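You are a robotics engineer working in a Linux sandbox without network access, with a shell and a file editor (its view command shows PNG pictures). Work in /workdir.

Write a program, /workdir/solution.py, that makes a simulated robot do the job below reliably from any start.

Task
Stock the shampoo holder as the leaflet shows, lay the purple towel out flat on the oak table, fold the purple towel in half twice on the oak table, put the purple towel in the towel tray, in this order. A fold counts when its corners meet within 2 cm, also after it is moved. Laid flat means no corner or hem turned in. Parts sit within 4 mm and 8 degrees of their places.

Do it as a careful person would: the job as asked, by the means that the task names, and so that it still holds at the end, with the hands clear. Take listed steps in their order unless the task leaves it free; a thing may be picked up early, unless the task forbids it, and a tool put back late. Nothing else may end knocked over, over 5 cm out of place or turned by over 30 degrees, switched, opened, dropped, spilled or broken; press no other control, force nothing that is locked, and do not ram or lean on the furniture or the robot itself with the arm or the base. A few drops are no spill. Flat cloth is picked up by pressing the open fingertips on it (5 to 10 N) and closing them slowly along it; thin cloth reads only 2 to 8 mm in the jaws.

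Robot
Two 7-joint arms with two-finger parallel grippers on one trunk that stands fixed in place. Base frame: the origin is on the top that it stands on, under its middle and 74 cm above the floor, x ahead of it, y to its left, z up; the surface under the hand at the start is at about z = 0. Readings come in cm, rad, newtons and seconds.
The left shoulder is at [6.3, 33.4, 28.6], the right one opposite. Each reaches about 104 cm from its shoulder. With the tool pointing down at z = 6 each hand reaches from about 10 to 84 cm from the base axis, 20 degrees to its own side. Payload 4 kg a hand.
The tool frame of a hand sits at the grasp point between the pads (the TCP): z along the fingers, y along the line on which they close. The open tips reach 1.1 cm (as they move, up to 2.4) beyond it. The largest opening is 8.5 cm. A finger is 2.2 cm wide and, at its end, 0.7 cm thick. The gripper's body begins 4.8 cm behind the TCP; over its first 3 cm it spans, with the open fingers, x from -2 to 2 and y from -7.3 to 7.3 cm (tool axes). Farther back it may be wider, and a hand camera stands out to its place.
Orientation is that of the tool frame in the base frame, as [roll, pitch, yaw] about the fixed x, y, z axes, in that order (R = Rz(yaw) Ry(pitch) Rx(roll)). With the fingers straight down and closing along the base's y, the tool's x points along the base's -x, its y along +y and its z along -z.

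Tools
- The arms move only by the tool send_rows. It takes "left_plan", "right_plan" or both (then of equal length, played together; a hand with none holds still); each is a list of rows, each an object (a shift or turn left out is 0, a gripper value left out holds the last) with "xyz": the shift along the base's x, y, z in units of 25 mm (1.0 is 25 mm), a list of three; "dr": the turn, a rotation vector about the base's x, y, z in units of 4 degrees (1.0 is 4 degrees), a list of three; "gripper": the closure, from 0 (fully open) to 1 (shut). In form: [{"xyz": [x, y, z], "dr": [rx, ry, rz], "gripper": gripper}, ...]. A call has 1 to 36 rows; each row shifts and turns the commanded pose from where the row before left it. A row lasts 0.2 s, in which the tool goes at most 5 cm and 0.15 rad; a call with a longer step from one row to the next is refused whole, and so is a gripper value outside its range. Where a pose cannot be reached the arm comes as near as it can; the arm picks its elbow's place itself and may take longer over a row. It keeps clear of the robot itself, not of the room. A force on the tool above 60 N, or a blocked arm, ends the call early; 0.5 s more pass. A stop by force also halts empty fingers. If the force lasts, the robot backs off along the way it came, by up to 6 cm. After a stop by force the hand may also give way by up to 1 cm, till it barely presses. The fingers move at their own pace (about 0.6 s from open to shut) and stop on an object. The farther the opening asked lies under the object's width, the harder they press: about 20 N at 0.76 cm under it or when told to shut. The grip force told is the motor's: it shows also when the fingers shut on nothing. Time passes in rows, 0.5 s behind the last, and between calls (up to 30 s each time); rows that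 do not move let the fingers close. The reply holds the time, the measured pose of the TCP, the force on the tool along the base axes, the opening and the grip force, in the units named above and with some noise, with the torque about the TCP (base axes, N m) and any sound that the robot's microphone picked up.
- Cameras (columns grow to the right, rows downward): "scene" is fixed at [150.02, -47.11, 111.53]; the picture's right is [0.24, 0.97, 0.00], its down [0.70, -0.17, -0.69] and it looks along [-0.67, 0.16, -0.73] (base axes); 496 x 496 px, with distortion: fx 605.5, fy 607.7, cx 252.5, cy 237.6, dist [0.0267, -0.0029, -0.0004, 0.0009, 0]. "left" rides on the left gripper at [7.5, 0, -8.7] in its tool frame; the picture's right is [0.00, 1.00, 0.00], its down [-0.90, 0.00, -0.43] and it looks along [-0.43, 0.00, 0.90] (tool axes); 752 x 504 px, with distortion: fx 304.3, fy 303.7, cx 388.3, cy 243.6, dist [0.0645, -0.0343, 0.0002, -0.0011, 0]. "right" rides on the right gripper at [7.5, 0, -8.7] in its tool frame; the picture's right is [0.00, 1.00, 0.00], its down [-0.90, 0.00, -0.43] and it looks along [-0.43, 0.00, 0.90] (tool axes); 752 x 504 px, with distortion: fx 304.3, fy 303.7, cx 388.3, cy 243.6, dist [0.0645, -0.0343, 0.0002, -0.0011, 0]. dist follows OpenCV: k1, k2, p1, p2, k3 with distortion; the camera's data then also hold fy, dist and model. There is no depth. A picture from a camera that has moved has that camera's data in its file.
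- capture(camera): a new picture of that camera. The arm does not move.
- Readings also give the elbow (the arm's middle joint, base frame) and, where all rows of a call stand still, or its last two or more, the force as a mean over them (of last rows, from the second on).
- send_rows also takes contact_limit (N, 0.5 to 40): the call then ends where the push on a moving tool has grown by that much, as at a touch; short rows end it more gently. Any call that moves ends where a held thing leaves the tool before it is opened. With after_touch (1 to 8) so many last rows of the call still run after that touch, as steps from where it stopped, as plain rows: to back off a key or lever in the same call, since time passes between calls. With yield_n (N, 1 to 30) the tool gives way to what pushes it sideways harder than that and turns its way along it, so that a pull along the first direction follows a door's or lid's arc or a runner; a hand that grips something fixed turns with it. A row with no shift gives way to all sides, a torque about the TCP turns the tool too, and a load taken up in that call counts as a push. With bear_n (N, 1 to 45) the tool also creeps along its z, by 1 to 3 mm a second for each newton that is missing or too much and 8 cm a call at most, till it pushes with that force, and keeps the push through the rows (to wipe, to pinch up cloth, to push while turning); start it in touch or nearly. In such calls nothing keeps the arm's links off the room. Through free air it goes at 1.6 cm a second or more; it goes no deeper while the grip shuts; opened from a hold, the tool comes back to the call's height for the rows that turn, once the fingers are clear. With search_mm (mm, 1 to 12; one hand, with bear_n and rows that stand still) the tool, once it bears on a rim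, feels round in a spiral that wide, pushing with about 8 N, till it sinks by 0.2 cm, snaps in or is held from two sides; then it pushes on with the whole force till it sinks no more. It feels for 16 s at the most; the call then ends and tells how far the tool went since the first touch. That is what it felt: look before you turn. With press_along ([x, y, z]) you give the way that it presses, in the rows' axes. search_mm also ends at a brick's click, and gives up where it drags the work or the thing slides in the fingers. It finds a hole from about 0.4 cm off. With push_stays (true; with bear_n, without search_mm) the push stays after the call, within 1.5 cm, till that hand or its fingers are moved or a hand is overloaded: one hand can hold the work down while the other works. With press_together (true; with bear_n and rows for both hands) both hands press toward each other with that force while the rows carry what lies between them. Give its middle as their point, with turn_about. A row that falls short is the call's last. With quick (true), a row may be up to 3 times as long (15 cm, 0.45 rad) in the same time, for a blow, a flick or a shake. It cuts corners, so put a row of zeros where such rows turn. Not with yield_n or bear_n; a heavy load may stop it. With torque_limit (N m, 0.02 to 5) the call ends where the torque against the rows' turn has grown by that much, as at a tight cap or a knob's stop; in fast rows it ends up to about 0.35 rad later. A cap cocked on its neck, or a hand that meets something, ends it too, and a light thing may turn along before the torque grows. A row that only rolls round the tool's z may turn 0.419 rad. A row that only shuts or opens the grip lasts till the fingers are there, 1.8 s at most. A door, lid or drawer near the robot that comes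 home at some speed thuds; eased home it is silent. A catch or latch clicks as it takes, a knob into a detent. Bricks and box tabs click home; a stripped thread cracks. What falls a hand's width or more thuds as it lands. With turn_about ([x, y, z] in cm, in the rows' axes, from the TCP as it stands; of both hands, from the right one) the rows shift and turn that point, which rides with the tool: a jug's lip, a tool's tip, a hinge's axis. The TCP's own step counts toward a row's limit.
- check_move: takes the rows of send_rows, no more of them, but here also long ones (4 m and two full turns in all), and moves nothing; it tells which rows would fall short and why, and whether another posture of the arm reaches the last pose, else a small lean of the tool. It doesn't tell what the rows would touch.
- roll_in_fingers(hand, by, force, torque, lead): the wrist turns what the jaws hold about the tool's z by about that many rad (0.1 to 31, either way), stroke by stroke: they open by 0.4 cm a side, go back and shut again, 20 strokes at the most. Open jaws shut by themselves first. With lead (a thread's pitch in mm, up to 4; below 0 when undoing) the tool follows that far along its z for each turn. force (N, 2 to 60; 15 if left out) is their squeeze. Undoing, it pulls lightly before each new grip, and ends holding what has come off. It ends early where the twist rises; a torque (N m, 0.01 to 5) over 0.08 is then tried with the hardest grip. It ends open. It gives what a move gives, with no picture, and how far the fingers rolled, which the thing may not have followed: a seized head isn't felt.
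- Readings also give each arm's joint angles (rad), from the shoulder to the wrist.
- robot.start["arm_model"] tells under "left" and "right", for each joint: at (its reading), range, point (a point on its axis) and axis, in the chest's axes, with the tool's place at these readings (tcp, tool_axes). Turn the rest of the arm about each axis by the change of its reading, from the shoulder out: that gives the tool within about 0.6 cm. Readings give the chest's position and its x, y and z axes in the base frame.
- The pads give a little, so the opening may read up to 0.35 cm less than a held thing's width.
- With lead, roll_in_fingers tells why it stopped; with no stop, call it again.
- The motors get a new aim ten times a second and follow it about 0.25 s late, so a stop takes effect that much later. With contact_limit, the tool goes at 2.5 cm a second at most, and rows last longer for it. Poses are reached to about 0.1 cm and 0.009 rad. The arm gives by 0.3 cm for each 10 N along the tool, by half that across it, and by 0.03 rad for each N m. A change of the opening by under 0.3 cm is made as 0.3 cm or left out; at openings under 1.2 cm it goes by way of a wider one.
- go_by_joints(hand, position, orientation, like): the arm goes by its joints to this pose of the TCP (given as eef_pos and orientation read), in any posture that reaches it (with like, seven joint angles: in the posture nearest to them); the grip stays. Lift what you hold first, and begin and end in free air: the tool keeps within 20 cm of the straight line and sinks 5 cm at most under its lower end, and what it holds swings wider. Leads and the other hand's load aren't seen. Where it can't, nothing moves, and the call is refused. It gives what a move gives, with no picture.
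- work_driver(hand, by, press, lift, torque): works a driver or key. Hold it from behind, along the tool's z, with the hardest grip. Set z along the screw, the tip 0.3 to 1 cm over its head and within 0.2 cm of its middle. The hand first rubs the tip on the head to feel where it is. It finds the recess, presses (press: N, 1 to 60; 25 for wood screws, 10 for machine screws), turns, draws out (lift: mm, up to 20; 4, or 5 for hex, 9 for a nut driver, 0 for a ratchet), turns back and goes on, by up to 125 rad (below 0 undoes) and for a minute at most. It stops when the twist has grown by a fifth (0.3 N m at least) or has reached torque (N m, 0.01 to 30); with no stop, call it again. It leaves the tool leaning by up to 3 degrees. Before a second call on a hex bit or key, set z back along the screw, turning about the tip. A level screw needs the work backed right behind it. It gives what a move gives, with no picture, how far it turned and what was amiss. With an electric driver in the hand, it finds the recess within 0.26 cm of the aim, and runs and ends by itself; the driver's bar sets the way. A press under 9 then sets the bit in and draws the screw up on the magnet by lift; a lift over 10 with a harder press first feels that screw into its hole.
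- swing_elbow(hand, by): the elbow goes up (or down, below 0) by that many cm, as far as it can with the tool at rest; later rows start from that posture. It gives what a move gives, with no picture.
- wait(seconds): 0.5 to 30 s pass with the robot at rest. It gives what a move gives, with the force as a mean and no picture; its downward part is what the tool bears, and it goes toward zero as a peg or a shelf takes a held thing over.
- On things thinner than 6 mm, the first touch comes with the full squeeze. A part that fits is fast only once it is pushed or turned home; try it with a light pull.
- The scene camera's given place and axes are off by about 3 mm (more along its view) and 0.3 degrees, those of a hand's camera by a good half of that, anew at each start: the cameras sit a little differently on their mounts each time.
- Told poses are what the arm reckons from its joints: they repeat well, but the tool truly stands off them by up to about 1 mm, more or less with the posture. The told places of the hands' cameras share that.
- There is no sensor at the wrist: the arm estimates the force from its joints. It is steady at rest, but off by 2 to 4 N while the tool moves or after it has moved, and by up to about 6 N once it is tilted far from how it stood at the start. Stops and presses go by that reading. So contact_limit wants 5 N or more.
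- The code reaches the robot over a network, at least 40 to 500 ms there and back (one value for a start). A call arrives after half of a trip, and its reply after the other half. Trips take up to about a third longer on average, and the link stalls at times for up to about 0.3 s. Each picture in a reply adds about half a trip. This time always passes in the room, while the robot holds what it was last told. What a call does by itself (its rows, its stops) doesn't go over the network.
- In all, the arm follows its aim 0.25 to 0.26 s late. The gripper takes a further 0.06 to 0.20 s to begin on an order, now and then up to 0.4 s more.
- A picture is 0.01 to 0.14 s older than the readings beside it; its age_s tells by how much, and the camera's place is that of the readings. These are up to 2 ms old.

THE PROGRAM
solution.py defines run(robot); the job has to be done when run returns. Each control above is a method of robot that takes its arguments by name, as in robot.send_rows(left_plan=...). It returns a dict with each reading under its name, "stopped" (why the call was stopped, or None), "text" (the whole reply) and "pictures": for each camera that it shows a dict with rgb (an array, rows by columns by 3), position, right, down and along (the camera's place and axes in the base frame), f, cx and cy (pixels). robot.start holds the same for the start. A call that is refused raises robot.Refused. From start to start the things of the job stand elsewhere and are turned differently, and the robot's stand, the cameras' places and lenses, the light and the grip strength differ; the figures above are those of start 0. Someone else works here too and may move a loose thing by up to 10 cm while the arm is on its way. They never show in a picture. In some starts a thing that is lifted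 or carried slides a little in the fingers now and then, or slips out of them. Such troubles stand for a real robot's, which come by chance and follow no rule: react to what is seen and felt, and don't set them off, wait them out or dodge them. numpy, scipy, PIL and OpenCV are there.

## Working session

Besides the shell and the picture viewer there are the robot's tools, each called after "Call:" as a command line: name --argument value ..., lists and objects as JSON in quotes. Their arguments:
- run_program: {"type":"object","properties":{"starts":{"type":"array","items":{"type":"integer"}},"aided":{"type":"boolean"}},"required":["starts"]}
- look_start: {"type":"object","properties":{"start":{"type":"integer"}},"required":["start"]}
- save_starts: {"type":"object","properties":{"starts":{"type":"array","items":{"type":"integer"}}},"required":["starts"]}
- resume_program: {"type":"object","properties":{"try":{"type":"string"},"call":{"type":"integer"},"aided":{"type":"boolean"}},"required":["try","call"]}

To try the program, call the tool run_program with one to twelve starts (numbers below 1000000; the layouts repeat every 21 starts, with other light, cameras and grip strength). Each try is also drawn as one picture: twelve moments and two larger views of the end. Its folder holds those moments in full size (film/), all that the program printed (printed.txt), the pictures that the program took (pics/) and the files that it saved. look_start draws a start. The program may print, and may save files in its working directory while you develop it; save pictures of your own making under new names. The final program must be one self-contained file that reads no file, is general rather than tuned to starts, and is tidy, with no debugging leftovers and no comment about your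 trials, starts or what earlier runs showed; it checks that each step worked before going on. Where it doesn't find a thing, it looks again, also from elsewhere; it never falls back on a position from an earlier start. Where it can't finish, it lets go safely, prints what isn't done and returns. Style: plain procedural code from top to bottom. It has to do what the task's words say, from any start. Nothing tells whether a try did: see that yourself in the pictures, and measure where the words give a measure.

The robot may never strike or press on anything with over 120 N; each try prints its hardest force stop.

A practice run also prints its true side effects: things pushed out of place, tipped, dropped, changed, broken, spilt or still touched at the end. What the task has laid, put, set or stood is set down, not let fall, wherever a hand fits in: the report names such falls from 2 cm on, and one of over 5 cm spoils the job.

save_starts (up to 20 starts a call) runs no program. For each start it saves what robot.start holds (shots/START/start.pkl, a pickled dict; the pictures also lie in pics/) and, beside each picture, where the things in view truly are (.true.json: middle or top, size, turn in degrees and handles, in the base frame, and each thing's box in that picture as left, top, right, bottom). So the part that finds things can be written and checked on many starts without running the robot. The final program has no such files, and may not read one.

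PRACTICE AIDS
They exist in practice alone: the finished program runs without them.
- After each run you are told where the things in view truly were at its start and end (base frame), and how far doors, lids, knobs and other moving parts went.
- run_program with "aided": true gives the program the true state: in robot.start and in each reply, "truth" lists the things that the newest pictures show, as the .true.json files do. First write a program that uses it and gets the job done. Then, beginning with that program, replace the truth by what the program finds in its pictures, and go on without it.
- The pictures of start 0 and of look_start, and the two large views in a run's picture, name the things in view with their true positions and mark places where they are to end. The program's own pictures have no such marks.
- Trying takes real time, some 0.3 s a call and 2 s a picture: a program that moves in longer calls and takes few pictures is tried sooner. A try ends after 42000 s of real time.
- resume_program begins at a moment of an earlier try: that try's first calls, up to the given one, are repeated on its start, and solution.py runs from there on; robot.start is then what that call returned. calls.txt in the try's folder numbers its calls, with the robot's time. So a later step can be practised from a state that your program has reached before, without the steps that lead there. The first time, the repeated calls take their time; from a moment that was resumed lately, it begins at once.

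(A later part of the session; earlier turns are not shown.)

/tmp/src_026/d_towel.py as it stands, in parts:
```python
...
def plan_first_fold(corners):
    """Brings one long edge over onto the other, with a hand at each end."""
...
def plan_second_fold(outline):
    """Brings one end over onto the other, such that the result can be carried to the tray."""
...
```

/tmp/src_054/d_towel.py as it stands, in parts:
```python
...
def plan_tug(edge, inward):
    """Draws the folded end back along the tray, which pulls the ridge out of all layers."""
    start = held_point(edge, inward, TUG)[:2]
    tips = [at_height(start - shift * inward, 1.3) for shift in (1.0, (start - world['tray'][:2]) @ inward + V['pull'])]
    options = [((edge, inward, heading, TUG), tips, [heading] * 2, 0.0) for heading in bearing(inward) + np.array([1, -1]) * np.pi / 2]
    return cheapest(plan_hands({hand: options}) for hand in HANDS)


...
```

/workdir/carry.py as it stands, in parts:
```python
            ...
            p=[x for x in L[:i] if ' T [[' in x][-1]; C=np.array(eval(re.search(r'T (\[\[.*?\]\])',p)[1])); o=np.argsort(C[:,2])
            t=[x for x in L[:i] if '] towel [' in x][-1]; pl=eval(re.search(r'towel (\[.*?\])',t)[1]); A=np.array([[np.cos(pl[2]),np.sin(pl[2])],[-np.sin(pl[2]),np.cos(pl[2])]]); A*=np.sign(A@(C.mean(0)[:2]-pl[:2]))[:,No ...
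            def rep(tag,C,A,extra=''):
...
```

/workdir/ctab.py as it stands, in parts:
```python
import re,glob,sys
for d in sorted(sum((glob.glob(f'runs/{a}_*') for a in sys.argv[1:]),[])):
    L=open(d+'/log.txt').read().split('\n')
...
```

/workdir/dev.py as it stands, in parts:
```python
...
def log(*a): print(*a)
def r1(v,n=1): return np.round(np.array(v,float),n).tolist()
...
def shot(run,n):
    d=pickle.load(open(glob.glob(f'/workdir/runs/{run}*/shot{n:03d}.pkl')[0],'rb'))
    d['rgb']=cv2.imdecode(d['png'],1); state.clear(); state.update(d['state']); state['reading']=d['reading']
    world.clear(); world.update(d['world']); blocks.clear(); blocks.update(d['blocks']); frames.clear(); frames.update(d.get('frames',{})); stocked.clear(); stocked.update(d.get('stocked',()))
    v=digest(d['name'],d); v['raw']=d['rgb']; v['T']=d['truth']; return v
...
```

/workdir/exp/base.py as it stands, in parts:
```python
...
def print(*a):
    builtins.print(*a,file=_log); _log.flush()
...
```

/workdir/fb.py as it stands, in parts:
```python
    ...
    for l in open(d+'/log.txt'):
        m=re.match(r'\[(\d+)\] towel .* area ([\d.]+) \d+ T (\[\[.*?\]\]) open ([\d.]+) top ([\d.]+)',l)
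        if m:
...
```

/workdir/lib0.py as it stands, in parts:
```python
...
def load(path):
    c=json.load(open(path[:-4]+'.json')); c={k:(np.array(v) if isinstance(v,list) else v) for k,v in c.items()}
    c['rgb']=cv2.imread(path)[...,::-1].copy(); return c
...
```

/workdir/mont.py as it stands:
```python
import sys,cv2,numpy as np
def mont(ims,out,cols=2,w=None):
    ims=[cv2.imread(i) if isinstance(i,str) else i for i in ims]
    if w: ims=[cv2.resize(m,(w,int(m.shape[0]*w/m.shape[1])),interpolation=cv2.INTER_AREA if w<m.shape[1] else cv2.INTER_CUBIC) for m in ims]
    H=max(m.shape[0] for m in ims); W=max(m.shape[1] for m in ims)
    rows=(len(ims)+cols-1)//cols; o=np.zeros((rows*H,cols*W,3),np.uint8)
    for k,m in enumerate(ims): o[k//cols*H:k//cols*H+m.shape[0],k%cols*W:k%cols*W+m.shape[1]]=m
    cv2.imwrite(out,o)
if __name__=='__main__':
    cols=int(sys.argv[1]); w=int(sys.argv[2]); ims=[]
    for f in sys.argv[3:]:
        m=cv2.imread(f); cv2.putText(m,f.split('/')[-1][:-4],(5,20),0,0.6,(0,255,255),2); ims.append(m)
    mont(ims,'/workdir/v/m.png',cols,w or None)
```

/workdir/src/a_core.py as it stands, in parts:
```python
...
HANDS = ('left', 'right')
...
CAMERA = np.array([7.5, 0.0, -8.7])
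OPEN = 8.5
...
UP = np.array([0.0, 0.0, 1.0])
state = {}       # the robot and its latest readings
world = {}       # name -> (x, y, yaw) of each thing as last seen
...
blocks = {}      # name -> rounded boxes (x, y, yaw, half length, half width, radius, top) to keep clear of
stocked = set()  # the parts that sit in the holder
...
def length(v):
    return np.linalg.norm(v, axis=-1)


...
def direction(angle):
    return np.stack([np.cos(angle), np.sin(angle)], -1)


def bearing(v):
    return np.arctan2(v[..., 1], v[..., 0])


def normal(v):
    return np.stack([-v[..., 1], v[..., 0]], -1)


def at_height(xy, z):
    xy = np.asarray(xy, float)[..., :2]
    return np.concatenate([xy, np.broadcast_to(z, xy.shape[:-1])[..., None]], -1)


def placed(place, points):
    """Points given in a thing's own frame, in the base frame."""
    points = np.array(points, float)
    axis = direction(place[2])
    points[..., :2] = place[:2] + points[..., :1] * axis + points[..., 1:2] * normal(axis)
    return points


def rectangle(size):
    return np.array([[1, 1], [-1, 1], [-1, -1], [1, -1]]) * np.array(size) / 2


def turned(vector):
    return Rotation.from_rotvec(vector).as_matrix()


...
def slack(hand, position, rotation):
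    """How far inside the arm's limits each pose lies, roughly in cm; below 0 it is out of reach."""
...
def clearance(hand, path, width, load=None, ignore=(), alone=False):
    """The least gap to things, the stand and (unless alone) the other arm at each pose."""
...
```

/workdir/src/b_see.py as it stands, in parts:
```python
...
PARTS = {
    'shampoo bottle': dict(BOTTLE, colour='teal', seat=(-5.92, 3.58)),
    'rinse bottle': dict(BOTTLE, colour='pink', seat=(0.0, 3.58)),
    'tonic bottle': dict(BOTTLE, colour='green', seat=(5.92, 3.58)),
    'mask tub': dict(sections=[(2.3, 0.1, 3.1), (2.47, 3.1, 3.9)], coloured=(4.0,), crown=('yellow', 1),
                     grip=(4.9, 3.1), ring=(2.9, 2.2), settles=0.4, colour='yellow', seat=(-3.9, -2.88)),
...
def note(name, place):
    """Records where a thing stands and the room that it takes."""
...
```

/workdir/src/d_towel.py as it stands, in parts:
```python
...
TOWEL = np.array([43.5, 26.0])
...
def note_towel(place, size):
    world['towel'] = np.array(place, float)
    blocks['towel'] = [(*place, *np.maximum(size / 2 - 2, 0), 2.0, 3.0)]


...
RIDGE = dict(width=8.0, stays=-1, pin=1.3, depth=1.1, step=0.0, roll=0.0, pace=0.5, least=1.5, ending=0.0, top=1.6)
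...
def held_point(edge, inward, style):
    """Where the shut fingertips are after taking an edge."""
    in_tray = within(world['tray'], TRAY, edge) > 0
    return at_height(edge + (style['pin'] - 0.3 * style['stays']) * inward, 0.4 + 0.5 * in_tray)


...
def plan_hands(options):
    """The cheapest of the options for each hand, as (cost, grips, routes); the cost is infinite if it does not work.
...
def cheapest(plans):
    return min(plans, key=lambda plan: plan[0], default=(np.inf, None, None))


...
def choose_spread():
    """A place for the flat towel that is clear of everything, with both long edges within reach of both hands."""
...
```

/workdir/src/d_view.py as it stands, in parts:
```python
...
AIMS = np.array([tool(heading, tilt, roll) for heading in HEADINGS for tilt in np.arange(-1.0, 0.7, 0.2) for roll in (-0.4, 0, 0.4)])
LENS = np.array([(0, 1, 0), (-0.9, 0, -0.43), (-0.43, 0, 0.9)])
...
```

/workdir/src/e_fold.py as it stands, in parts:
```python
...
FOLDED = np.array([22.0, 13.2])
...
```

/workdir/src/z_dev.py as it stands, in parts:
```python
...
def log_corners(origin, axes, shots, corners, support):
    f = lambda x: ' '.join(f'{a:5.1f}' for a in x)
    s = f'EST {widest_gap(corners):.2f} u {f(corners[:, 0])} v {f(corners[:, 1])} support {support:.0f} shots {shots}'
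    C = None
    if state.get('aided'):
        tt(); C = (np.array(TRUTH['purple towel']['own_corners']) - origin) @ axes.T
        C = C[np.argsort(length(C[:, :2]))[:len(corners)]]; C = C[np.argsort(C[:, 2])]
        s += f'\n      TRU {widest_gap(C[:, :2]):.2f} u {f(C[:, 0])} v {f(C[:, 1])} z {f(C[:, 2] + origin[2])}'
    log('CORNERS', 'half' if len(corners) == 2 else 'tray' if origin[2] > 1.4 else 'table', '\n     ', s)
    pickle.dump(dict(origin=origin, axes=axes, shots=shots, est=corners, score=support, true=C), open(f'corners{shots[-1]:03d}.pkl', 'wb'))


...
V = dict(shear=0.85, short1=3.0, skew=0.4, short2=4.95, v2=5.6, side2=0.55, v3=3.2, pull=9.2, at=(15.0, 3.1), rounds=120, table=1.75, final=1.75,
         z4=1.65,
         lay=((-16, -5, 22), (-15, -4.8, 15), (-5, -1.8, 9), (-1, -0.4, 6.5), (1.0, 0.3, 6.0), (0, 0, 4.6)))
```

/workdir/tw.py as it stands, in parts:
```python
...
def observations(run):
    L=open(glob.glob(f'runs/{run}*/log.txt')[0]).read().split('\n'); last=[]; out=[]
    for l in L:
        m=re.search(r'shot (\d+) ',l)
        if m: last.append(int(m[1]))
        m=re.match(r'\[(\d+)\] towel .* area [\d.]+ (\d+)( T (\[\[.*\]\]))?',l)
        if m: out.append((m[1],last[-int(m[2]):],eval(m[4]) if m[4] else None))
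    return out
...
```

```bash
cd /workdir; cat > t_eye.py <<'E'
from dev import *
W=pickle.load(open('worlds.pkl','rb'))
def ok(eye,target):
    x, y, z = (((target - eye) @ AIMS) @ LENS.T).T
    rotations = AIMS[(abs(x) < 0.8 * z) & (y > -0.5 * z) & (y < 0)]
    positions=eye - rotations @ CAMERA; best=-9
    for hand in HANDS:
        gap = np.minimum(slack(hand, positions, rotations), clearance(hand, (positions, rotations), OPEN, alone=True) - 1.5)
        gap = np.minimum(gap, positions[:, 2] - 5); best=max(best,gap.max(initial=-9))
    return best
for k in sorted(W):
    state.clear(); world.clear(); world.update(W[k]['world']); blocks.clear(); blocks.update(W[k]['blocks']); state['reading']=W[k]['reading']
    for p in PARTS: blocks.pop(p,None)
    stocked.update(PARTS); note('holder',world['holder']); tray=world['tray']; note_towel(np.r_[tray[:2],tray[2]+np.pi/2],FOLDED)
    print(k,'tray',r1(tray,1))
    for s in (1,-1):
        a=direction(tray[2]+s*np.pi/2)
        for h in (1,-1):
            ways=np.array([a,h*normal(a)]); corner=tray[:2]+(10.5,6.6)@ways
            origin, axes = at_height(corner - (1.2, 0.6) @ ways, 1.65), np.vstack([at_height(ways, 0.0), UP]); out=[]
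            for az, el in ((0.8, 1.55), (0.8, 1.05), (0.0, 0.65), (0.8, 0.55), (1.57, 0.45)):
                out.append(''.join('#' if ok(origin + 18.5 * (at_height(np.cos(el + r) * direction(az), np.sin(el + r)) @ axes),origin)>0 else '.' for r in (0,.2,.4,.6)))
            if any(o[0]=='.' for o in out): print('    ',r1(corner),' '.join(out))
E
python3 t_eye.py; grep -n "CORNERS" -A2 runs/057_start149/log.txt | head -12
```

```text
0 tray [16.0, 16.9, 2.4]
     [13.3, 4.8] #### #### ...# #### ####
     [3.9, 14.1] #### #### ...# #### ..##
     [18.8, 29.0] #### #### #### #### ....
1 tray [67.8, 45.6, 1.6]
     [78.4, 52.2] #### .### ...# ...# .###
     [78.3, 39.0] #### #### ...# ..## ####
2 tray [68.1, 55.3, 1.6]
     [78.6, 61.9] #### .### ...# .... ...#
     [78.6, 48.7] #### #### ...# ..## ####
3 tray [17.0, 16.1, 2.4]
     [14.2, 4.0] #### #### ...# #### ####
     [4.9, 13.3] #### #### ...# #### ..##
     [19.7, 28.2] #### #### #### #### ....
4 tray [16.3, 16.8, 2.4]
     [13.5, 4.7] #### #### ...# #### ####
     [4.2, 14.0] #### #### ...# #### ..##
     [19.0, 28.9] #### #### #### #### ....
5 tray [15.9, 16.9, 2.4]
     [13.2, 4.8] #### #### ...# #### ####
     [3.8, 14.1] #### #### ...# #### ..##
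     [18.6, 29.0] #### #### #### #### ....
6 tray [68.1, 40.8, 1.6]
     [78.6, 47.4] #### .### ...# ...# .###
     [78.6, 34.2] #### #### ...# ..## ####
7 tray [16.7, 16.4, 2.4]
     [14.0, 4.3] #### #### ...# #### ####
     [4.6, 13.7] #### #### ...# #### ..##
     [19.4, 28.5] #### #### #### #### ....
8 tray [68.1, 40.5, 1.6]
     [78.6, 47.1] #### .### ...# ...# .###
     [78.6, 33.9] #### #### ...# ..## ####
9 tray [68.0, 50.4, 1.6]
     [78.5, 57.1] #### .### ...# ...# ..##
     [78.5, 43.9] #### #### ...# ..## ####
10 tray [67.8, 35.4, 1.6]
     [78.3, 41.9] #### #### ...# ...# .###
     [78.3, 28.7] #### #### ...# ..## .###
11 tray [68.0, 45.5, 1.6]
     [78.5, 52.1] #### .### ...# ...# .###
     [78.5, 38.9] #### #### ...# ..## ####
12 tray [67.9, 35.6, 1.6]
     [78.4, 42.3] #### #### ...# ...# .###
     [78.4, 29.1] #### #### ...# ..## .###
13 tray [68.2, 45.5, 1.6]
     [78.6, 52.2] #### .### ...# ...# .###
     [78.7, 39.0] #### #### ...# ..## ####
14 tray [15.7, 16.7, 2.4]
     [13.0, 4.6] #### #### ...# #### ####
     [3.6, 13.9] #### #### ...# #### ..##
     [18.5, 28.8] #### #### #### #### ....
15 tray [72.9, 40.8, 1.6]
     [83.4, 47.4] #### .### ...# .... ..##
     [83.4, 34.2] #### .### ...# ...# .###
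16 tray [16.7, 16.3, 2.3]
     [13.8, 4.2] #### #### ...# #### ####
     [4.6, 13.6] #### #### ...# #### ..##
     [19.5, 28.4] #### #### #### #### ....
17 tray [15.9, 16.5, 2.4]
     [13.2, 4.4] #### #### ...# #### ####
     [3.8, 13.7] #### #### ...# #### ..##
     [18.6, 28.6] #### #### #### #### ....
18 tray [15.8, 16.6, 2.4]
     [13.1, 4.5] #### #### ...# #### ####
     [3.7, 13.9] #### #### ...# #### ..##
     [18.6, 28.7] #### #### #### #### ....
19 tray [72.7, 50.6, 1.6]
     [83.3, 57.0] #### .### .... .... ...#
     [83.1, 43.8] #### .### ...# ...# .###
20 tray [17.0, 15.9, 2.4]
     [14.3, 3.8] #### #### ...# #### ####
     [4.9, 13.1] #### #### ...# #### ..##
     [19.7, 28.0] #### #### #### #### ....
243:[541] CORNERS table 
244-      EST 1.30 u   0.7   0.7   1.0  -0.2 v   0.3   0.9   0.8   0.4 support 41 shots [65, 66, 67, 68, 69]
245-      TRU 1.46 u   0.6   0.8   1.2  -0.2 v   0.1   0.8   0.6   0.2 z   0.3   0.8   1.7   2.1
--
272:[623] CORNERS tray 
273-      EST 1.59 u   1.5   1.4   1.0  -0.0 v   0.6   0.4   0.3   0.2 support 45 shots [76, 77]
274-      TRU 1.65 u   1.3   1.2   0.8  -0.3 v   0.6   0.6   0.4   0.2 z   0.9   1.4   2.0   2.6
```

```bash
cd /workdir; sed -i 's/rotations = AIMS\[(abs(x) < 0.8 \* z) & (y > -0.5 \* z) & (y < 0)\]/rotations = AIMS[(abs(x) < 0.8 * z) \& (y > -0.5 * z) \& (y < np.where(abs(x) < 0.15 * z, 0.33 * z, 0))]/' t_eye.py; python3 t_eye.py | grep -A2 -E "^(0|2|9|15|19|6) " | head -40; grep -n "def digest" -A32 src/b_see.py; for r in 056_start157 056_start158 056_start159 056_start176 057_start149 057_start153 057_start162; do grep -h "plan carry" runs/$r/log.txt; done
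```

```text
0 tray [16.0, 16.9, 2.4]
     [13.3, 4.8] #### #### ...# #### ####
     [3.9, 14.1] #### #### ...# #### ..##
--
2 tray [68.1, 55.3, 1.6]
     [78.6, 61.9] #### .### ...# .... ..##
     [78.6, 48.7] #### #### ..## ..## ####
--
6 tray [68.1, 40.8, 1.6]
     [78.6, 47.4] #### #### ..## ..## .###
     [78.6, 34.2] #### #### ..## ..## ####
--
9 tray [68.0, 50.4, 1.6]
     [78.5, 57.1] #### .### ...# ...# ..##
     [78.5, 43.9] #### #### ..## ..## ####
--
15 tray [72.9, 40.8, 1.6]
     [83.4, 47.4] #### .### ...# ...# ..##
     [83.4, 34.2] #### #### ...# ..## ####
--
19 tray [72.7, 50.6, 1.6]
     [83.3, 57.0] #### .### ...# .... ..##
     [83.1, 43.8] #### #### ...# ..## ####
65:def digest(camera, picture):
66-    """A picture as a view: the camera's data and one layer, from 0 to 1, for each kind of surface."""
67-    view = {key: picture[key] for key in ('f', 'cx', 'cy')}
68-    view.update(camera=camera, fy=picture.get('fy', picture['f']), dist=picture.get('dist', np.zeros(5)),
69-                axes=np.array([picture[key] for key in ('right', 'down', 'along')], float))
70-    view['position'] = np.array(picture['position'], float) + state.get(('mount', camera), np.zeros(3)) @ view['axes']
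71-    rgb = cv2.GaussianBlur(np.asarray(picture['rgb'], np.float32), (0, 0), 0.7) + 6
72-    red, blue = np.log(rgb[..., 0] / rgb[..., 1]), np.log(rgb[..., 2] / rgb[..., 1])
73-    light = rgb.max(-1)
74-    wood = (red > 0.05) & (red < 0.5) & (blue < -0.27) & (blue > -0.6) & (light > 90)
75-    oak_red, oak_blue, oak_light = [np.median(x[wood]) for x in (red, blue, light)] if wood.sum() > 500 else (0.23, -0.38, 190)
76-    red = red - np.clip(oak_red + 0.6 * oak_blue, -0.05, 0.12)
77-    hue, saturation = np.degrees(np.arctan2(blue, red)), np.hypot(red, blue)
78-    for name, (low, high, least) in COLOURS.items():
79-        off = abs((hue - (low + high) / 2 + 180) % 360 - 180)
80-        view[name] = ramp(-off, (low - high) / 2, 8) * ramp(saturation, least, 0.3 * least) * ramp(light, 35, 20)
81-    view['cloth'] = np.maximum(view['purple'], ramp(-light, -45, 10) * ramp(blue + 0.4 * red, 0.1, 0.2))
82-    view['dark'] = ramp(-light, -0.55 * oak_light, 0.3 * oak_light) * ramp(-saturation, -0.4, 0.15) * ramp(blue, 0.5 * oak_blue, 0.15)
83-    view['pale'] = ramp(light, 0.5 * oak_light, 0.2 * oak_light) * ramp(-saturation, -0.18, 0.08)
84-    view['oak'] = (ramp(-blue, -0.62 * oak_blue, 0.08) * ramp(red, 0.0, 0.06) * ramp(light, 0.35 * oak_light, 20)
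85-                   * (1 - view['yellow']) * (1 - view['orange']))
86-    view['thing'] = 1 - view['oak']
87-    view['light'], view['rgb'] = light / oak_light, rgb
88-    view['edge'] = np.sqrt(sum(slope ** 2 for slope in np.gradient(np.sqrt(rgb), axis=(0, 1))).sum(-1))
89-    view['usable'] = np.ones(light.shape, np.float32)
90-    if camera in HANDS:
91-        (position, rotation), width = pose(camera), opening(camera)
92-        tip = fingertip(width) + 0.2
93-        finger = [(x * across, y, z) for x in (-1, 1) for across, z, sides in
94-                  ((1.3, tip, (width / 2 - 0.2, width / 2 + 1.0)), (1.7, tip - 4, (width / 2 - 0.3, width / 2 + 2.4)),
95-                   (2.3, -5.5, (1.0, 7.8))) for y in sides]
96-        palm = [(x, y, z) for x in (-2.3, 2.3) for y in (-9, 9) for z in (-4.7, -9)]
97-        for corners in (np.array(finger), np.array(finger) * (1, -1, 1), np.array(palm)):
[615] plan carry 6.2 [[1.0, -0.0], [0.0, 1.0]]
[1100] plan carry 6.2 [[1.0, -0.0], [-0.0, -1.0]]
[593] plan carry 8.7 [[1.0, 0.01], [0.01, -1.0]]
[661] plan carry 8.7 [[1.0, 0.01], [0.01, -1.0]]
[597] plan carry 6.2 [[1.0, -0.0], [-0.0, -1.0]]
[1351] plan carry 6.2 [[1.0, -0.01], [-0.01, -1.0]]
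[695] plan carry 6.2 [[1.0, 0.0], [0.0, -1.0]]
[1018] plan carry 6.2 [[1.0, 0.0], [0.0, -1.0]]
[558] plan carry 11.0 [[1.0, 0.0], [-0.0, 1.0]]
[1177] plan carry 6.2 [[1.0, -0.0], [-0.0, -1.0]]
[623] plan carry 10.4 [[1.0, 0.0], [0.0, -1.0]]
```

```bash
cd /workdir; cat > t_dir.py <<'E'
from dev import *
W=pickle.load(open('worlds.pkl','rb'))
import dev
for k in sorted(W):
    state.clear(); world.clear(); world.update(W[k]['world']); blocks.clear(); blocks.update(W[k]['blocks']); state['reading']=W[k]['reading']
    for p in PARTS: blocks.pop(p,None)
    stocked.update(PARTS); note('holder',world['holder']); tray=world['tray']
    dev.log=lambda *a:None
    choose_spread(); note_towel(world['spread'],TOWEL)
    C=placed(world['spread'],rectangle(TOWEL)); ways=plan_first_fold(C)[3]; corner=world['spread'][:2]+(TOWEL/2)@ways
    edge=corner - V['v3'] * ways[1]; start = held_point(edge, -ways[0], RIDGE)[:2]; out=[]
    for along in (direction(tray[2] + np.pi / 2), direction(tray[2] - np.pi / 2)):
        swing = bearing(along) - bearing(ways[0]); laid = ways @ turned(swing * UP)[:2, :2].T
        tips = [at_height(start + shift @ ways, z) for *shift, z in ((-1, 0, 5), (-5, -1.5, 13), (-8, -2.5, 22))]
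        tips += [at_height(tray[:2] + np.add(shift, V['at']) @ laid, z) for *shift, z in V['lay']]
        options = [((edge, -ways[0], heading, RIDGE), tips, [heading] * 3 + [heading + swing] * len(V['lay']), 0.0) for heading in bearing(ways[0]) + np.array([1, -1]) * np.pi / 2]
        cost, grips, routes = cheapest(plan_hands({hand: options}) for hand in HANDS)
        out.append((r1(tray[:2]+(10.5,6.6)@laid),r1(cost),r1(plan_tug(tray[:2] + (V['at'][0] - 14, 0.5) @ laid, along)[0])))
    print(k,'holder',r1(world['holder'][:2]),'leaflet',r1(world['leaflet'][:2]),'spread',r1(world['spread']),out)
E
time python3 t_dir.py
```

```text
0 holder [52.1, -43.4] leaflet [35.0, -60.3] spread [43.6, -7.7, 2.4] [([3.9, 14.1], 16.0, 1.9), ([28.1, 19.6], 0.2, 4.3)]
1 holder [50.2, -29.3] leaflet [28.1, -25.6] spread [57.0, 9.0, 1.6] [([57.4, 52.2], 0.4, 7.4), ([78.3, 39.0], 4.9, 1.9)]
2 holder [58.0, -25.0] leaflet [34.0, -8.7] spread [31.2, 41.2, 1.6] [([57.6, 61.9], 0.5, 9.5), ([78.6, 48.7], 7.3, 1.9)]
3 holder [46.0, -39.6] leaflet [37.4, -62.2] spread [32.7, -8.9, 0.8] [([4.9, 13.3], 20.9, 1.9), ([29.1, 18.9], 0.1, 4.0)]
4 holder [53.6, -43.0] leaflet [34.3, -55.2] spread [43.6, -6.2, 2.4] [([4.2, 14.0], 17.4, 1.9), ([28.4, 19.5], 0.6, 4.2)]
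5 holder [52.5, -45.7] leaflet [26.2, -55.1] spread [42.1, -10.2, 2.2] [([3.8, 14.1], 17.2, 1.9), ([27.9, 19.7], 0.2, 4.4)]
6 holder [56.5, -16.6] leaflet [31.7, -19.4] spread [30.6, 36.4, 1.6] [([57.6, 47.4], 0.3, 8.9), ([78.6, 34.2], 6.5, 1.9)]
7 holder [48.9, -38.8] leaflet [35.0, -56.3] spread [36.8, -10.8, 0.8] [([14.0, 4.3], 14.1, 1.9), ([19.4, 28.5], 0.1, 4.4)]
8 holder [49.6, -29.7] leaflet [26.7, -28.1] spread [30.8, 36.3, 1.6] [([57.6, 47.1], 0.2, 8.9), ([78.6, 33.9], 5.7, 1.9)]
9 holder [55.2, -7.7] leaflet [26.9, -6.3] spread [32.8, 42.8, 1.5] [([57.5, 57.0], 0.5, 8.9), ([78.5, 43.9], 7.2, 1.9)]
10 holder [50.7, -27.5] leaflet [29.3, -19.7] spread [32.5, 31.3, 1.5] [([57.3, 28.8], 0.1, 7.4), ([78.3, 41.9], 4.4, 1.9)]
11 holder [59.3, -30.4] leaflet [27.1, -11.4] spread [55.9, 8.5, 1.6] [([57.5, 52.1], 0.5, 8.5), ([78.5, 38.9], 5.1, 1.9)]
12 holder [49.7, -35.5] leaflet [28.6, -26.1] spread [32.3, 31.8, 1.5] [([57.4, 42.2], 0.1, 8.9), ([78.4, 29.1], 4.3, 1.9)]
13 holder [51.9, -18.2] leaflet [26.9, -9.8] spread [30.7, 39.4, 1.6] [([57.6, 52.0], 0.5, 8.9), ([78.7, 39.0], 6.8, 1.9)]
14 holder [49.1, -36.4] leaflet [34.3, -57.0] spread [31.0, -8.8, 0.7] [([3.6, 13.9], 19.8, 1.9), ([27.8, 19.4], 0.3, 4.7)]
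15 holder [58.8, -35.8] leaflet [33.3, -14.7] spread [35.8, 36.1, 1.6] [([62.4, 47.4], 0.6, 11.0), ([83.4, 34.2], 8.4, 1.9)]
16 holder [46.2, -33.5] leaflet [34.2, -59.5] spread [31.8, -8.1, 0.8] [([4.6, 13.6], 19.8, 1.9), ([28.8, 19.0], 0.1, 4.1)]
17 holder [59.1, -44.0] leaflet [34.4, -57.9] spread [40.8, -12.3, 2.2] [([3.8, 13.7], 21.2, 1.9), ([28.0, 19.3], 0.2, 4.4)]
18 holder [57.8, -47.0] leaflet [34.1, -53.8] spread [40.6, -12.8, 2.3] [([3.7, 13.9], 19.5, 1.9), ([27.9, 19.4], 0.2, 4.4)]
19 holder [60.1, -21.5] leaflet [37.1, -15.0] spread [35.0, 37.5, 1.6] [([62.3, 57.3], 0.6, 12.3), ([83.1, 43.8], 9.0, 1.9)]
20 holder [58.7, -43.0] leaflet [37.5, -58.6] spread [43.4, -9.4, 2.3] [([4.9, 13.1], 23.9, 1.9), ([29.1, 18.7], 0.1, 4.1)]
real	2m21.928s
user	2m7.330s
sys	0m14.717s
```

```bash
cd /workdir; cat > t_lean.py <<'E'
from dev import *
import dev,re
dev.log=lambda *a:None
T=lambda l:np.array(eval(re.search(r'T (\[\[.*?\]\])',l)[1])); f=lambda x:' '.join(f'{a:5.1f}' for a in np.ravel(x))
for d in sorted(sum((glob.glob(f'runs/{a}_*') for a in sys.argv[1:]),[])):
    L=open(d+'/log.txt').read().split('\n'); n=None; row={}
    for i,l in enumerate(L):
        m=re.search(r'shot (\d+)',l)
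        if m: n=int(m[1])
        if '] towel [' in l: tl=l; tn=n
        if 'plan F1' in l:
            v=shot(d[5:],tn); C=T(tl)[:,:2]; c=C.mean(0); C=C[np.argsort(bearing(C-c))]; C=np.roll(C,int(length(C[1]-C[0])<length(C[2]-C[1])),0)
            cost,g,r,ways=plan_first_fold(C)
            if g is None: row={}; continue
            hs=sorted(g,key=lambda h:-g[h][0]@ways[0])
            row=dict(f1=' '.join(h[0]+f(ways@r[h][0][1][:2,2])+f(ways@r[h][4][1][:2,2])+f(ways@r[h][-1][1][:2,2]) for h in hs),ways=ways)
        if 'plan F2' in l and row:
            v=shot(d[5:],tn); ways=row['ways']; C=T(tl)[:,:2]; P=C@ways.T; a=np.array([P[:,0].min(),P[:,1].max()])@ways; b=P.max(0)@ways
            cost,g,r=plan_second_fold(a,b,ways[1])
            if g: h=list(g)[0]; row['f2']=h[0]+f(ways@r[h][0][1][:2,2])+f(ways@r[h][5][1][:2,2])+f(ways@r[h][-1][1][:2,2])
        if 'CORNERS table' in l and 'f2' in row:
            x=np.array([float(a) for a in re.findall(r'-?\d+\.\d+',L[i+2])[1:9]]).reshape(2,4).T
            print(d[5:].replace('start',''),f(bearing(row['ways'])),row['f1'],'|',row['f2'],'| d',f(np.diff(x,axis=0))); row={}
E
time python3 t_lean.py 056 057
```

```text
056_157  -1.6  -0.0 r  0.0  -0.0  0.0  -0.0  0.0  -0.0 l  0.2  -0.0  0.0  -0.0  0.0  -0.0 | l  0.2  -0.0  0.0  -0.0 -0.6  -0.0 | d   1.0   0.2   0.2  -0.2  -1.4  -0.7
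056_157   1.5  -0.1 l -0.2   0.0 -0.0   0.0 -0.0   0.0 r -0.0   0.0 -0.0   0.0 -0.0   0.0 | l  0.2  -0.0 -0.0  -0.0 -0.6   0.0 | d   0.8  -0.1  -0.1   0.5  -0.1   0.0
056_158  -1.5  -3.1 r  0.0  -0.0  0.0  -0.0  0.0  -0.0 l  0.0  -0.0  0.0  -0.0  0.0  -0.0 | l  0.2   0.0  0.0   0.0 -0.4  -0.2 | d   0.7  -0.5   0.0  -0.2  -1.0  -0.5
056_159   1.5  -0.1 l -0.2  -0.0 -0.0  -0.0 -0.0  -0.0 r -0.0  -0.0 -0.0  -0.0 -0.0  -0.0 | l  0.2  -0.0  0.0  -0.0 -0.6  -0.0 | d   1.1  -0.5  -0.6   0.2  -0.9   0.6
056_159   1.4  -0.2 l -0.2  -0.0 -0.0  -0.0 -0.0  -0.0 r -0.0  -0.0 -0.0  -0.0 -0.0  -0.0 | l  0.2  -0.0  0.0  -0.0 -0.6  -0.0 | d   1.2  -0.3  -0.5   0.4  -0.2  -1.0
056_160   1.6   0.0 l -0.2   0.0 -0.0   0.0 -0.0   0.0 r -0.0   0.0 -0.0   0.0 -0.0   0.0 | l  0.2  -0.0 -0.0  -0.0 -0.6  -0.0 | d   0.9  -0.3   0.4   0.2  -1.0   0.3
056_165   2.2   0.7 l  0.0   0.0  0.0   0.0  0.0   0.0 r -0.0  -0.0 -0.0  -0.0 -0.0  -0.0 | r  0.2  -0.0 -0.0  -0.0 -0.6  -0.0 | d   0.6   0.7  -0.2   0.0  -1.2  -0.4
056_165   2.2   0.7 l  0.0  -0.0  0.0  -0.0  0.0  -0.0 r -0.0   0.0 -0.0   0.0 -0.0   0.0 | r  0.2  -0.0  0.0  -0.0 -0.6  -0.0 | d   0.7   0.5   0.1  -0.2  -1.4   0.0
056_166   1.6  -0.0 l -0.2   0.0 -0.0   0.0 -0.0   0.0 r -0.0   0.0 -0.0   0.0 -0.0   0.0 | l  0.2  -0.0  0.0  -0.0 -0.6  -0.0 | d   1.0  -0.5   0.0   0.6  -0.8  -0.4
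056_167   2.3   0.7 l  0.0  -0.0  0.0  -0.0  0.0  -0.0 r -0.0   0.0 -0.0   0.0 -0.0   0.0 | r  0.2  -0.0  0.0  -0.0 -0.6  -0.0 | d   1.1  -0.3  -0.3   0.8  -1.4  -0.1
056_167   2.3   0.8 l  0.0   0.0  0.0   0.0  0.0   0.0 r -0.0  -0.0 -0.0  -0.0 -0.0  -0.0 | r  0.2  -0.0 -0.0  -0.0 -0.6  -0.0 | d   0.8  -0.2   0.0   0.3  -1.0  -1.0
056_175   0.9   2.5 l -0.0   0.0 -0.0   0.0 -0.0   0.0 r -0.2   0.0 -0.2   0.2 -0.4   0.2 | l  0.2   0.2  0.0   0.0 -0.6   0.0 | d   0.5  -0.4   0.3  -0.5  -1.7  -0.2
056_176   1.6   0.0 l -0.2  -0.0 -0.0  -0.0 -0.0  -0.0 r -0.0  -0.0 -0.0  -0.0 -0.0  -0.0 | l  0.2  -0.0  0.0  -0.0 -0.6  -0.0 | d   1.1   0.1  -0.1   0.1  -1.0  -0.3
056_176   1.6   0.0 l -0.2  -0.0 -0.0  -0.0 -0.0  -0.0 r -0.0  -0.0 -0.0  -0.0 -0.0  -0.0 | l  0.2  -0.0  0.0  -0.0 -0.6  -0.0 | d   1.2   0.0  -0.1  -1.7  -1.1   1.4
056_182   0.6  -0.9 l  0.0  -0.0  0.0  -0.0  0.0  -0.0 r -0.4   0.0 -0.4   0.0 -0.4   0.0 | l  0.2  -0.2  0.0  -0.0 -0.6  -0.0 | d   0.8   0.4   0.5  -1.2  -0.4   0.7
057_147   2.4   0.8 l  0.0   0.0  0.0   0.0  0.0   0.0 r -0.0  -0.0 -0.0  -0.0 -0.0  -0.0 | r  0.2  -0.0 -0.0  -0.0 -0.6  -0.0 | d   0.0  -0.5   0.5   0.7  -1.5  -0.3
057_147   2.4   0.8 l  0.0  -0.0  0.0  -0.0  0.0  -0.0 r -0.0   0.0 -0.0   0.0 -0.0   0.0 | r  0.2  -0.0  0.0  -0.0 -0.6  -0.0 | d   0.2   0.6  -0.1   0.6  -1.1  -0.4
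057_148   1.6  -0.0 l -0.2  -0.0 -0.0  -0.0 -0.0  -0.0 r -0.0  -0.0 -0.0  -0.0 -0.0  -0.0 | l  0.2  -0.0  0.0  -0.0 -0.6  -0.0 | d   0.8   0.8  -0.2   0.4  -1.1  -0.4
057_148   1.6  -0.0 l -0.2   0.0 -0.0   0.0 -0.0   0.0 r -0.0   0.0 -0.0   0.0 -0.0   0.0 | l  0.2  -0.0  0.0  -0.0 -0.6  -0.0 | d   0.8   0.7   0.3   0.6  -1.4  -0.5
057_149  -1.5   0.0 r  0.0  -0.0  0.0  -0.0  0.0  -0.0 l  0.2  -0.0  0.0  -0.0  0.0  -0.0 | l  0.2  -0.0  0.0  -0.0 -0.4  -0.2 | d   0.2   0.7   0.4  -0.2  -1.4  -0.4
057_150   0.7  -0.8 l  0.0   0.0  0.0   0.0  0.0   0.0 r -0.4  -0.0 -0.4  -0.0 -0.4  -0.0 | l  0.2  -0.0 -0.0  -0.0 -0.6  -0.0 | d   0.7   0.2  -0.3   0.4  -0.9  -0.4
057_150   0.8  -0.8 l  0.0   0.0  0.0   0.0  0.0   0.0 r -0.4  -0.0 -0.4  -0.0 -0.4  -0.0 | l  0.2  -0.0 -0.0  -0.0 -0.6   0.0 | d   0.6   0.6   0.4   0.5  -1.5  -0.1
057_152   2.3   0.8 l  0.0   0.0  0.0   0.0  0.0   0.0 r -0.0  -0.0 -0.0  -0.0 -0.0  -0.0 | r  0.2   0.2  0.0  -0.0 -0.4  -0.2 | d   0.4   0.1   0.5   0.5  -0.3   0.5
057_152   2.2   0.7 l  0.0   0.0  0.0   0.0  0.0   0.0 r -0.0  -0.0 -0.0  -0.0 -0.0  -0.0 | r  0.2  -0.0  0.0  -0.0 -0.6  -0.0 | d   1.0   1.1  -0.2   0.3  -1.0  -0.4
057_153   1.6   0.0 l -0.2  -0.0 -0.0  -0.0 -0.0  -0.0 r -0.0  -0.0 -0.0  -0.0 -0.0  -0.0 | l  0.2  -0.0  0.0  -0.0 -0.6  -0.0 | d   0.5   0.2   0.0  -1.8  -0.2   1.1
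057_153   1.6   0.0 l -0.2   0.0 -0.0   0.0 -0.0   0.0 r -0.0   0.0 -0.0   0.0 -0.0   0.0 | l  0.2  -0.0  0.0  -0.0 -0.6  -0.0 | d   1.6   0.2   0.1  -0.1  -1.6  -2.2
057_153   1.6   0.0 l -0.2   0.0 -0.0   0.0 -0.0   0.0 r -0.0   0.0 -0.0   0.0 -0.0   0.0 | l  0.2  -0.0  0.0  -0.0 -0.6  -0.0 | d   1.4   0.1  -0.2   0.1  -0.6  -1.6
057_156   1.5  -0.1 l  0.0   0.0  0.0   0.0  0.0   0.0 r -0.0  -0.0  0.2   0.0  0.2   0.0 | l  0.2  -0.0  0.0  -0.0 -0.6  -0.0 | d   0.6   0.4  -0.3   0.6  -1.4  -0.1
057_156   1.6  -0.0 l  0.0   0.0  0.0   0.0  0.0   0.0 r -0.0  -0.0 -0.0  -0.0  0.2   0.0 | l  0.2  -0.0 -0.0  -0.0 -0.6  -0.0 | d   1.1   0.9  -0.1   1.2  -0.6  -1.3
057_162   1.6   0.0 l -0.2  -0.0 -0.0  -0.0 -0.0  -0.0 r -0.0  -0.0 -0.0  -0.0 -0.0  -0.0 | l  0.2  -0.0 -0.0  -0.0 -0.6  -0.0 | d   1.1  -0.1  -0.1  -0.1  -1.2  -0.2
057_162   1.6  -0.0 l -0.2   0.0 -0.0   0.0 -0.0   0.0 r -0.0   0.0 -0.0   0.0 -0.0   0.0 | l  0.2  -0.0 -0.0  -0.0 -0.6   0.0 | d   0.0  -0.1   0.5  -0.7  -1.6   1.3
057_164   2.2   0.7 l  0.0  -0.0  0.0  -0.0  0.0  -0.0 r -0.0   0.0 -0.0   0.0 -0.0   0.0 | r  0.2  -0.0 -0.0  -0.0 -0.6  -0.0 | d   0.6   0.4  -0.3   0.7  -1.4   0.0
057_166   1.6   0.1 l -0.2   0.0 -0.0   0.0 -0.0   0.0 r -0.0   0.0 -0.0   0.0 -0.0   0.0 | l  0.2  -0.0  0.0  -0.0 -0.6  -0.0 | d   1.2   0.8  -1.1   0.7  -0.2  -1.7
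057_166   1.6   0.0 l -0.2  -0.0 -0.0  -0.0 -0.0  -0.0 r -0.0  -0.0 -0.0  -0.0 -0.0  -0.0 | l  0.2  -0.0 -0.0  -0.0 -0.6  -0.0 | d   1.2   0.0  -0.9   0.8  -0.2  -2.6
057_175   0.8   2.4 l -0.0   0.0 -0.0   0.0 -0.0   0.0 r -0.2   0.0 -0.2   0.0 -0.4   0.0 | l  0.2  -0.4 -0.0  -0.2 -0.6  -0.2 | d   0.7   0.3  -0.1   0.0  -1.4   0.7
057_175   0.8   2.4 l -0.0  -0.0 -0.0  -0.0 -0.0  -0.0 r -0.2  -0.0 -0.2  -0.0 -0.4  -0.0 | l  0.2   0.0  0.0   0.0 -0.6   0.0 | d   1.0   0.5  -0.3   0.5  -1.5  -0.2
057_182   0.7  -0.9 l -0.0   0.0 -0.0   0.0 -0.0   0.0 r -0.4   0.0 -0.4   0.0 -0.4   0.0 | l  0.2  -0.2 -0.0  -0.0 -0.6  -0.0 | d  -0.1   0.4   1.0   1.0  -2.0  -0.3
057_182   0.7  -0.8 l  0.0   0.0  0.0   0.0  0.0   0.0 r -0.4  -0.0 -0.4  -0.0 -0.4  -0.0 | l  0.2  -0.0  0.0  -0.0 -0.6  -0.0 | d   2.1  -0.2  -1.6   0.7   0.2  -1.5
real	3m24.029s
user	3m7.421s
sys	0m16.300s
```

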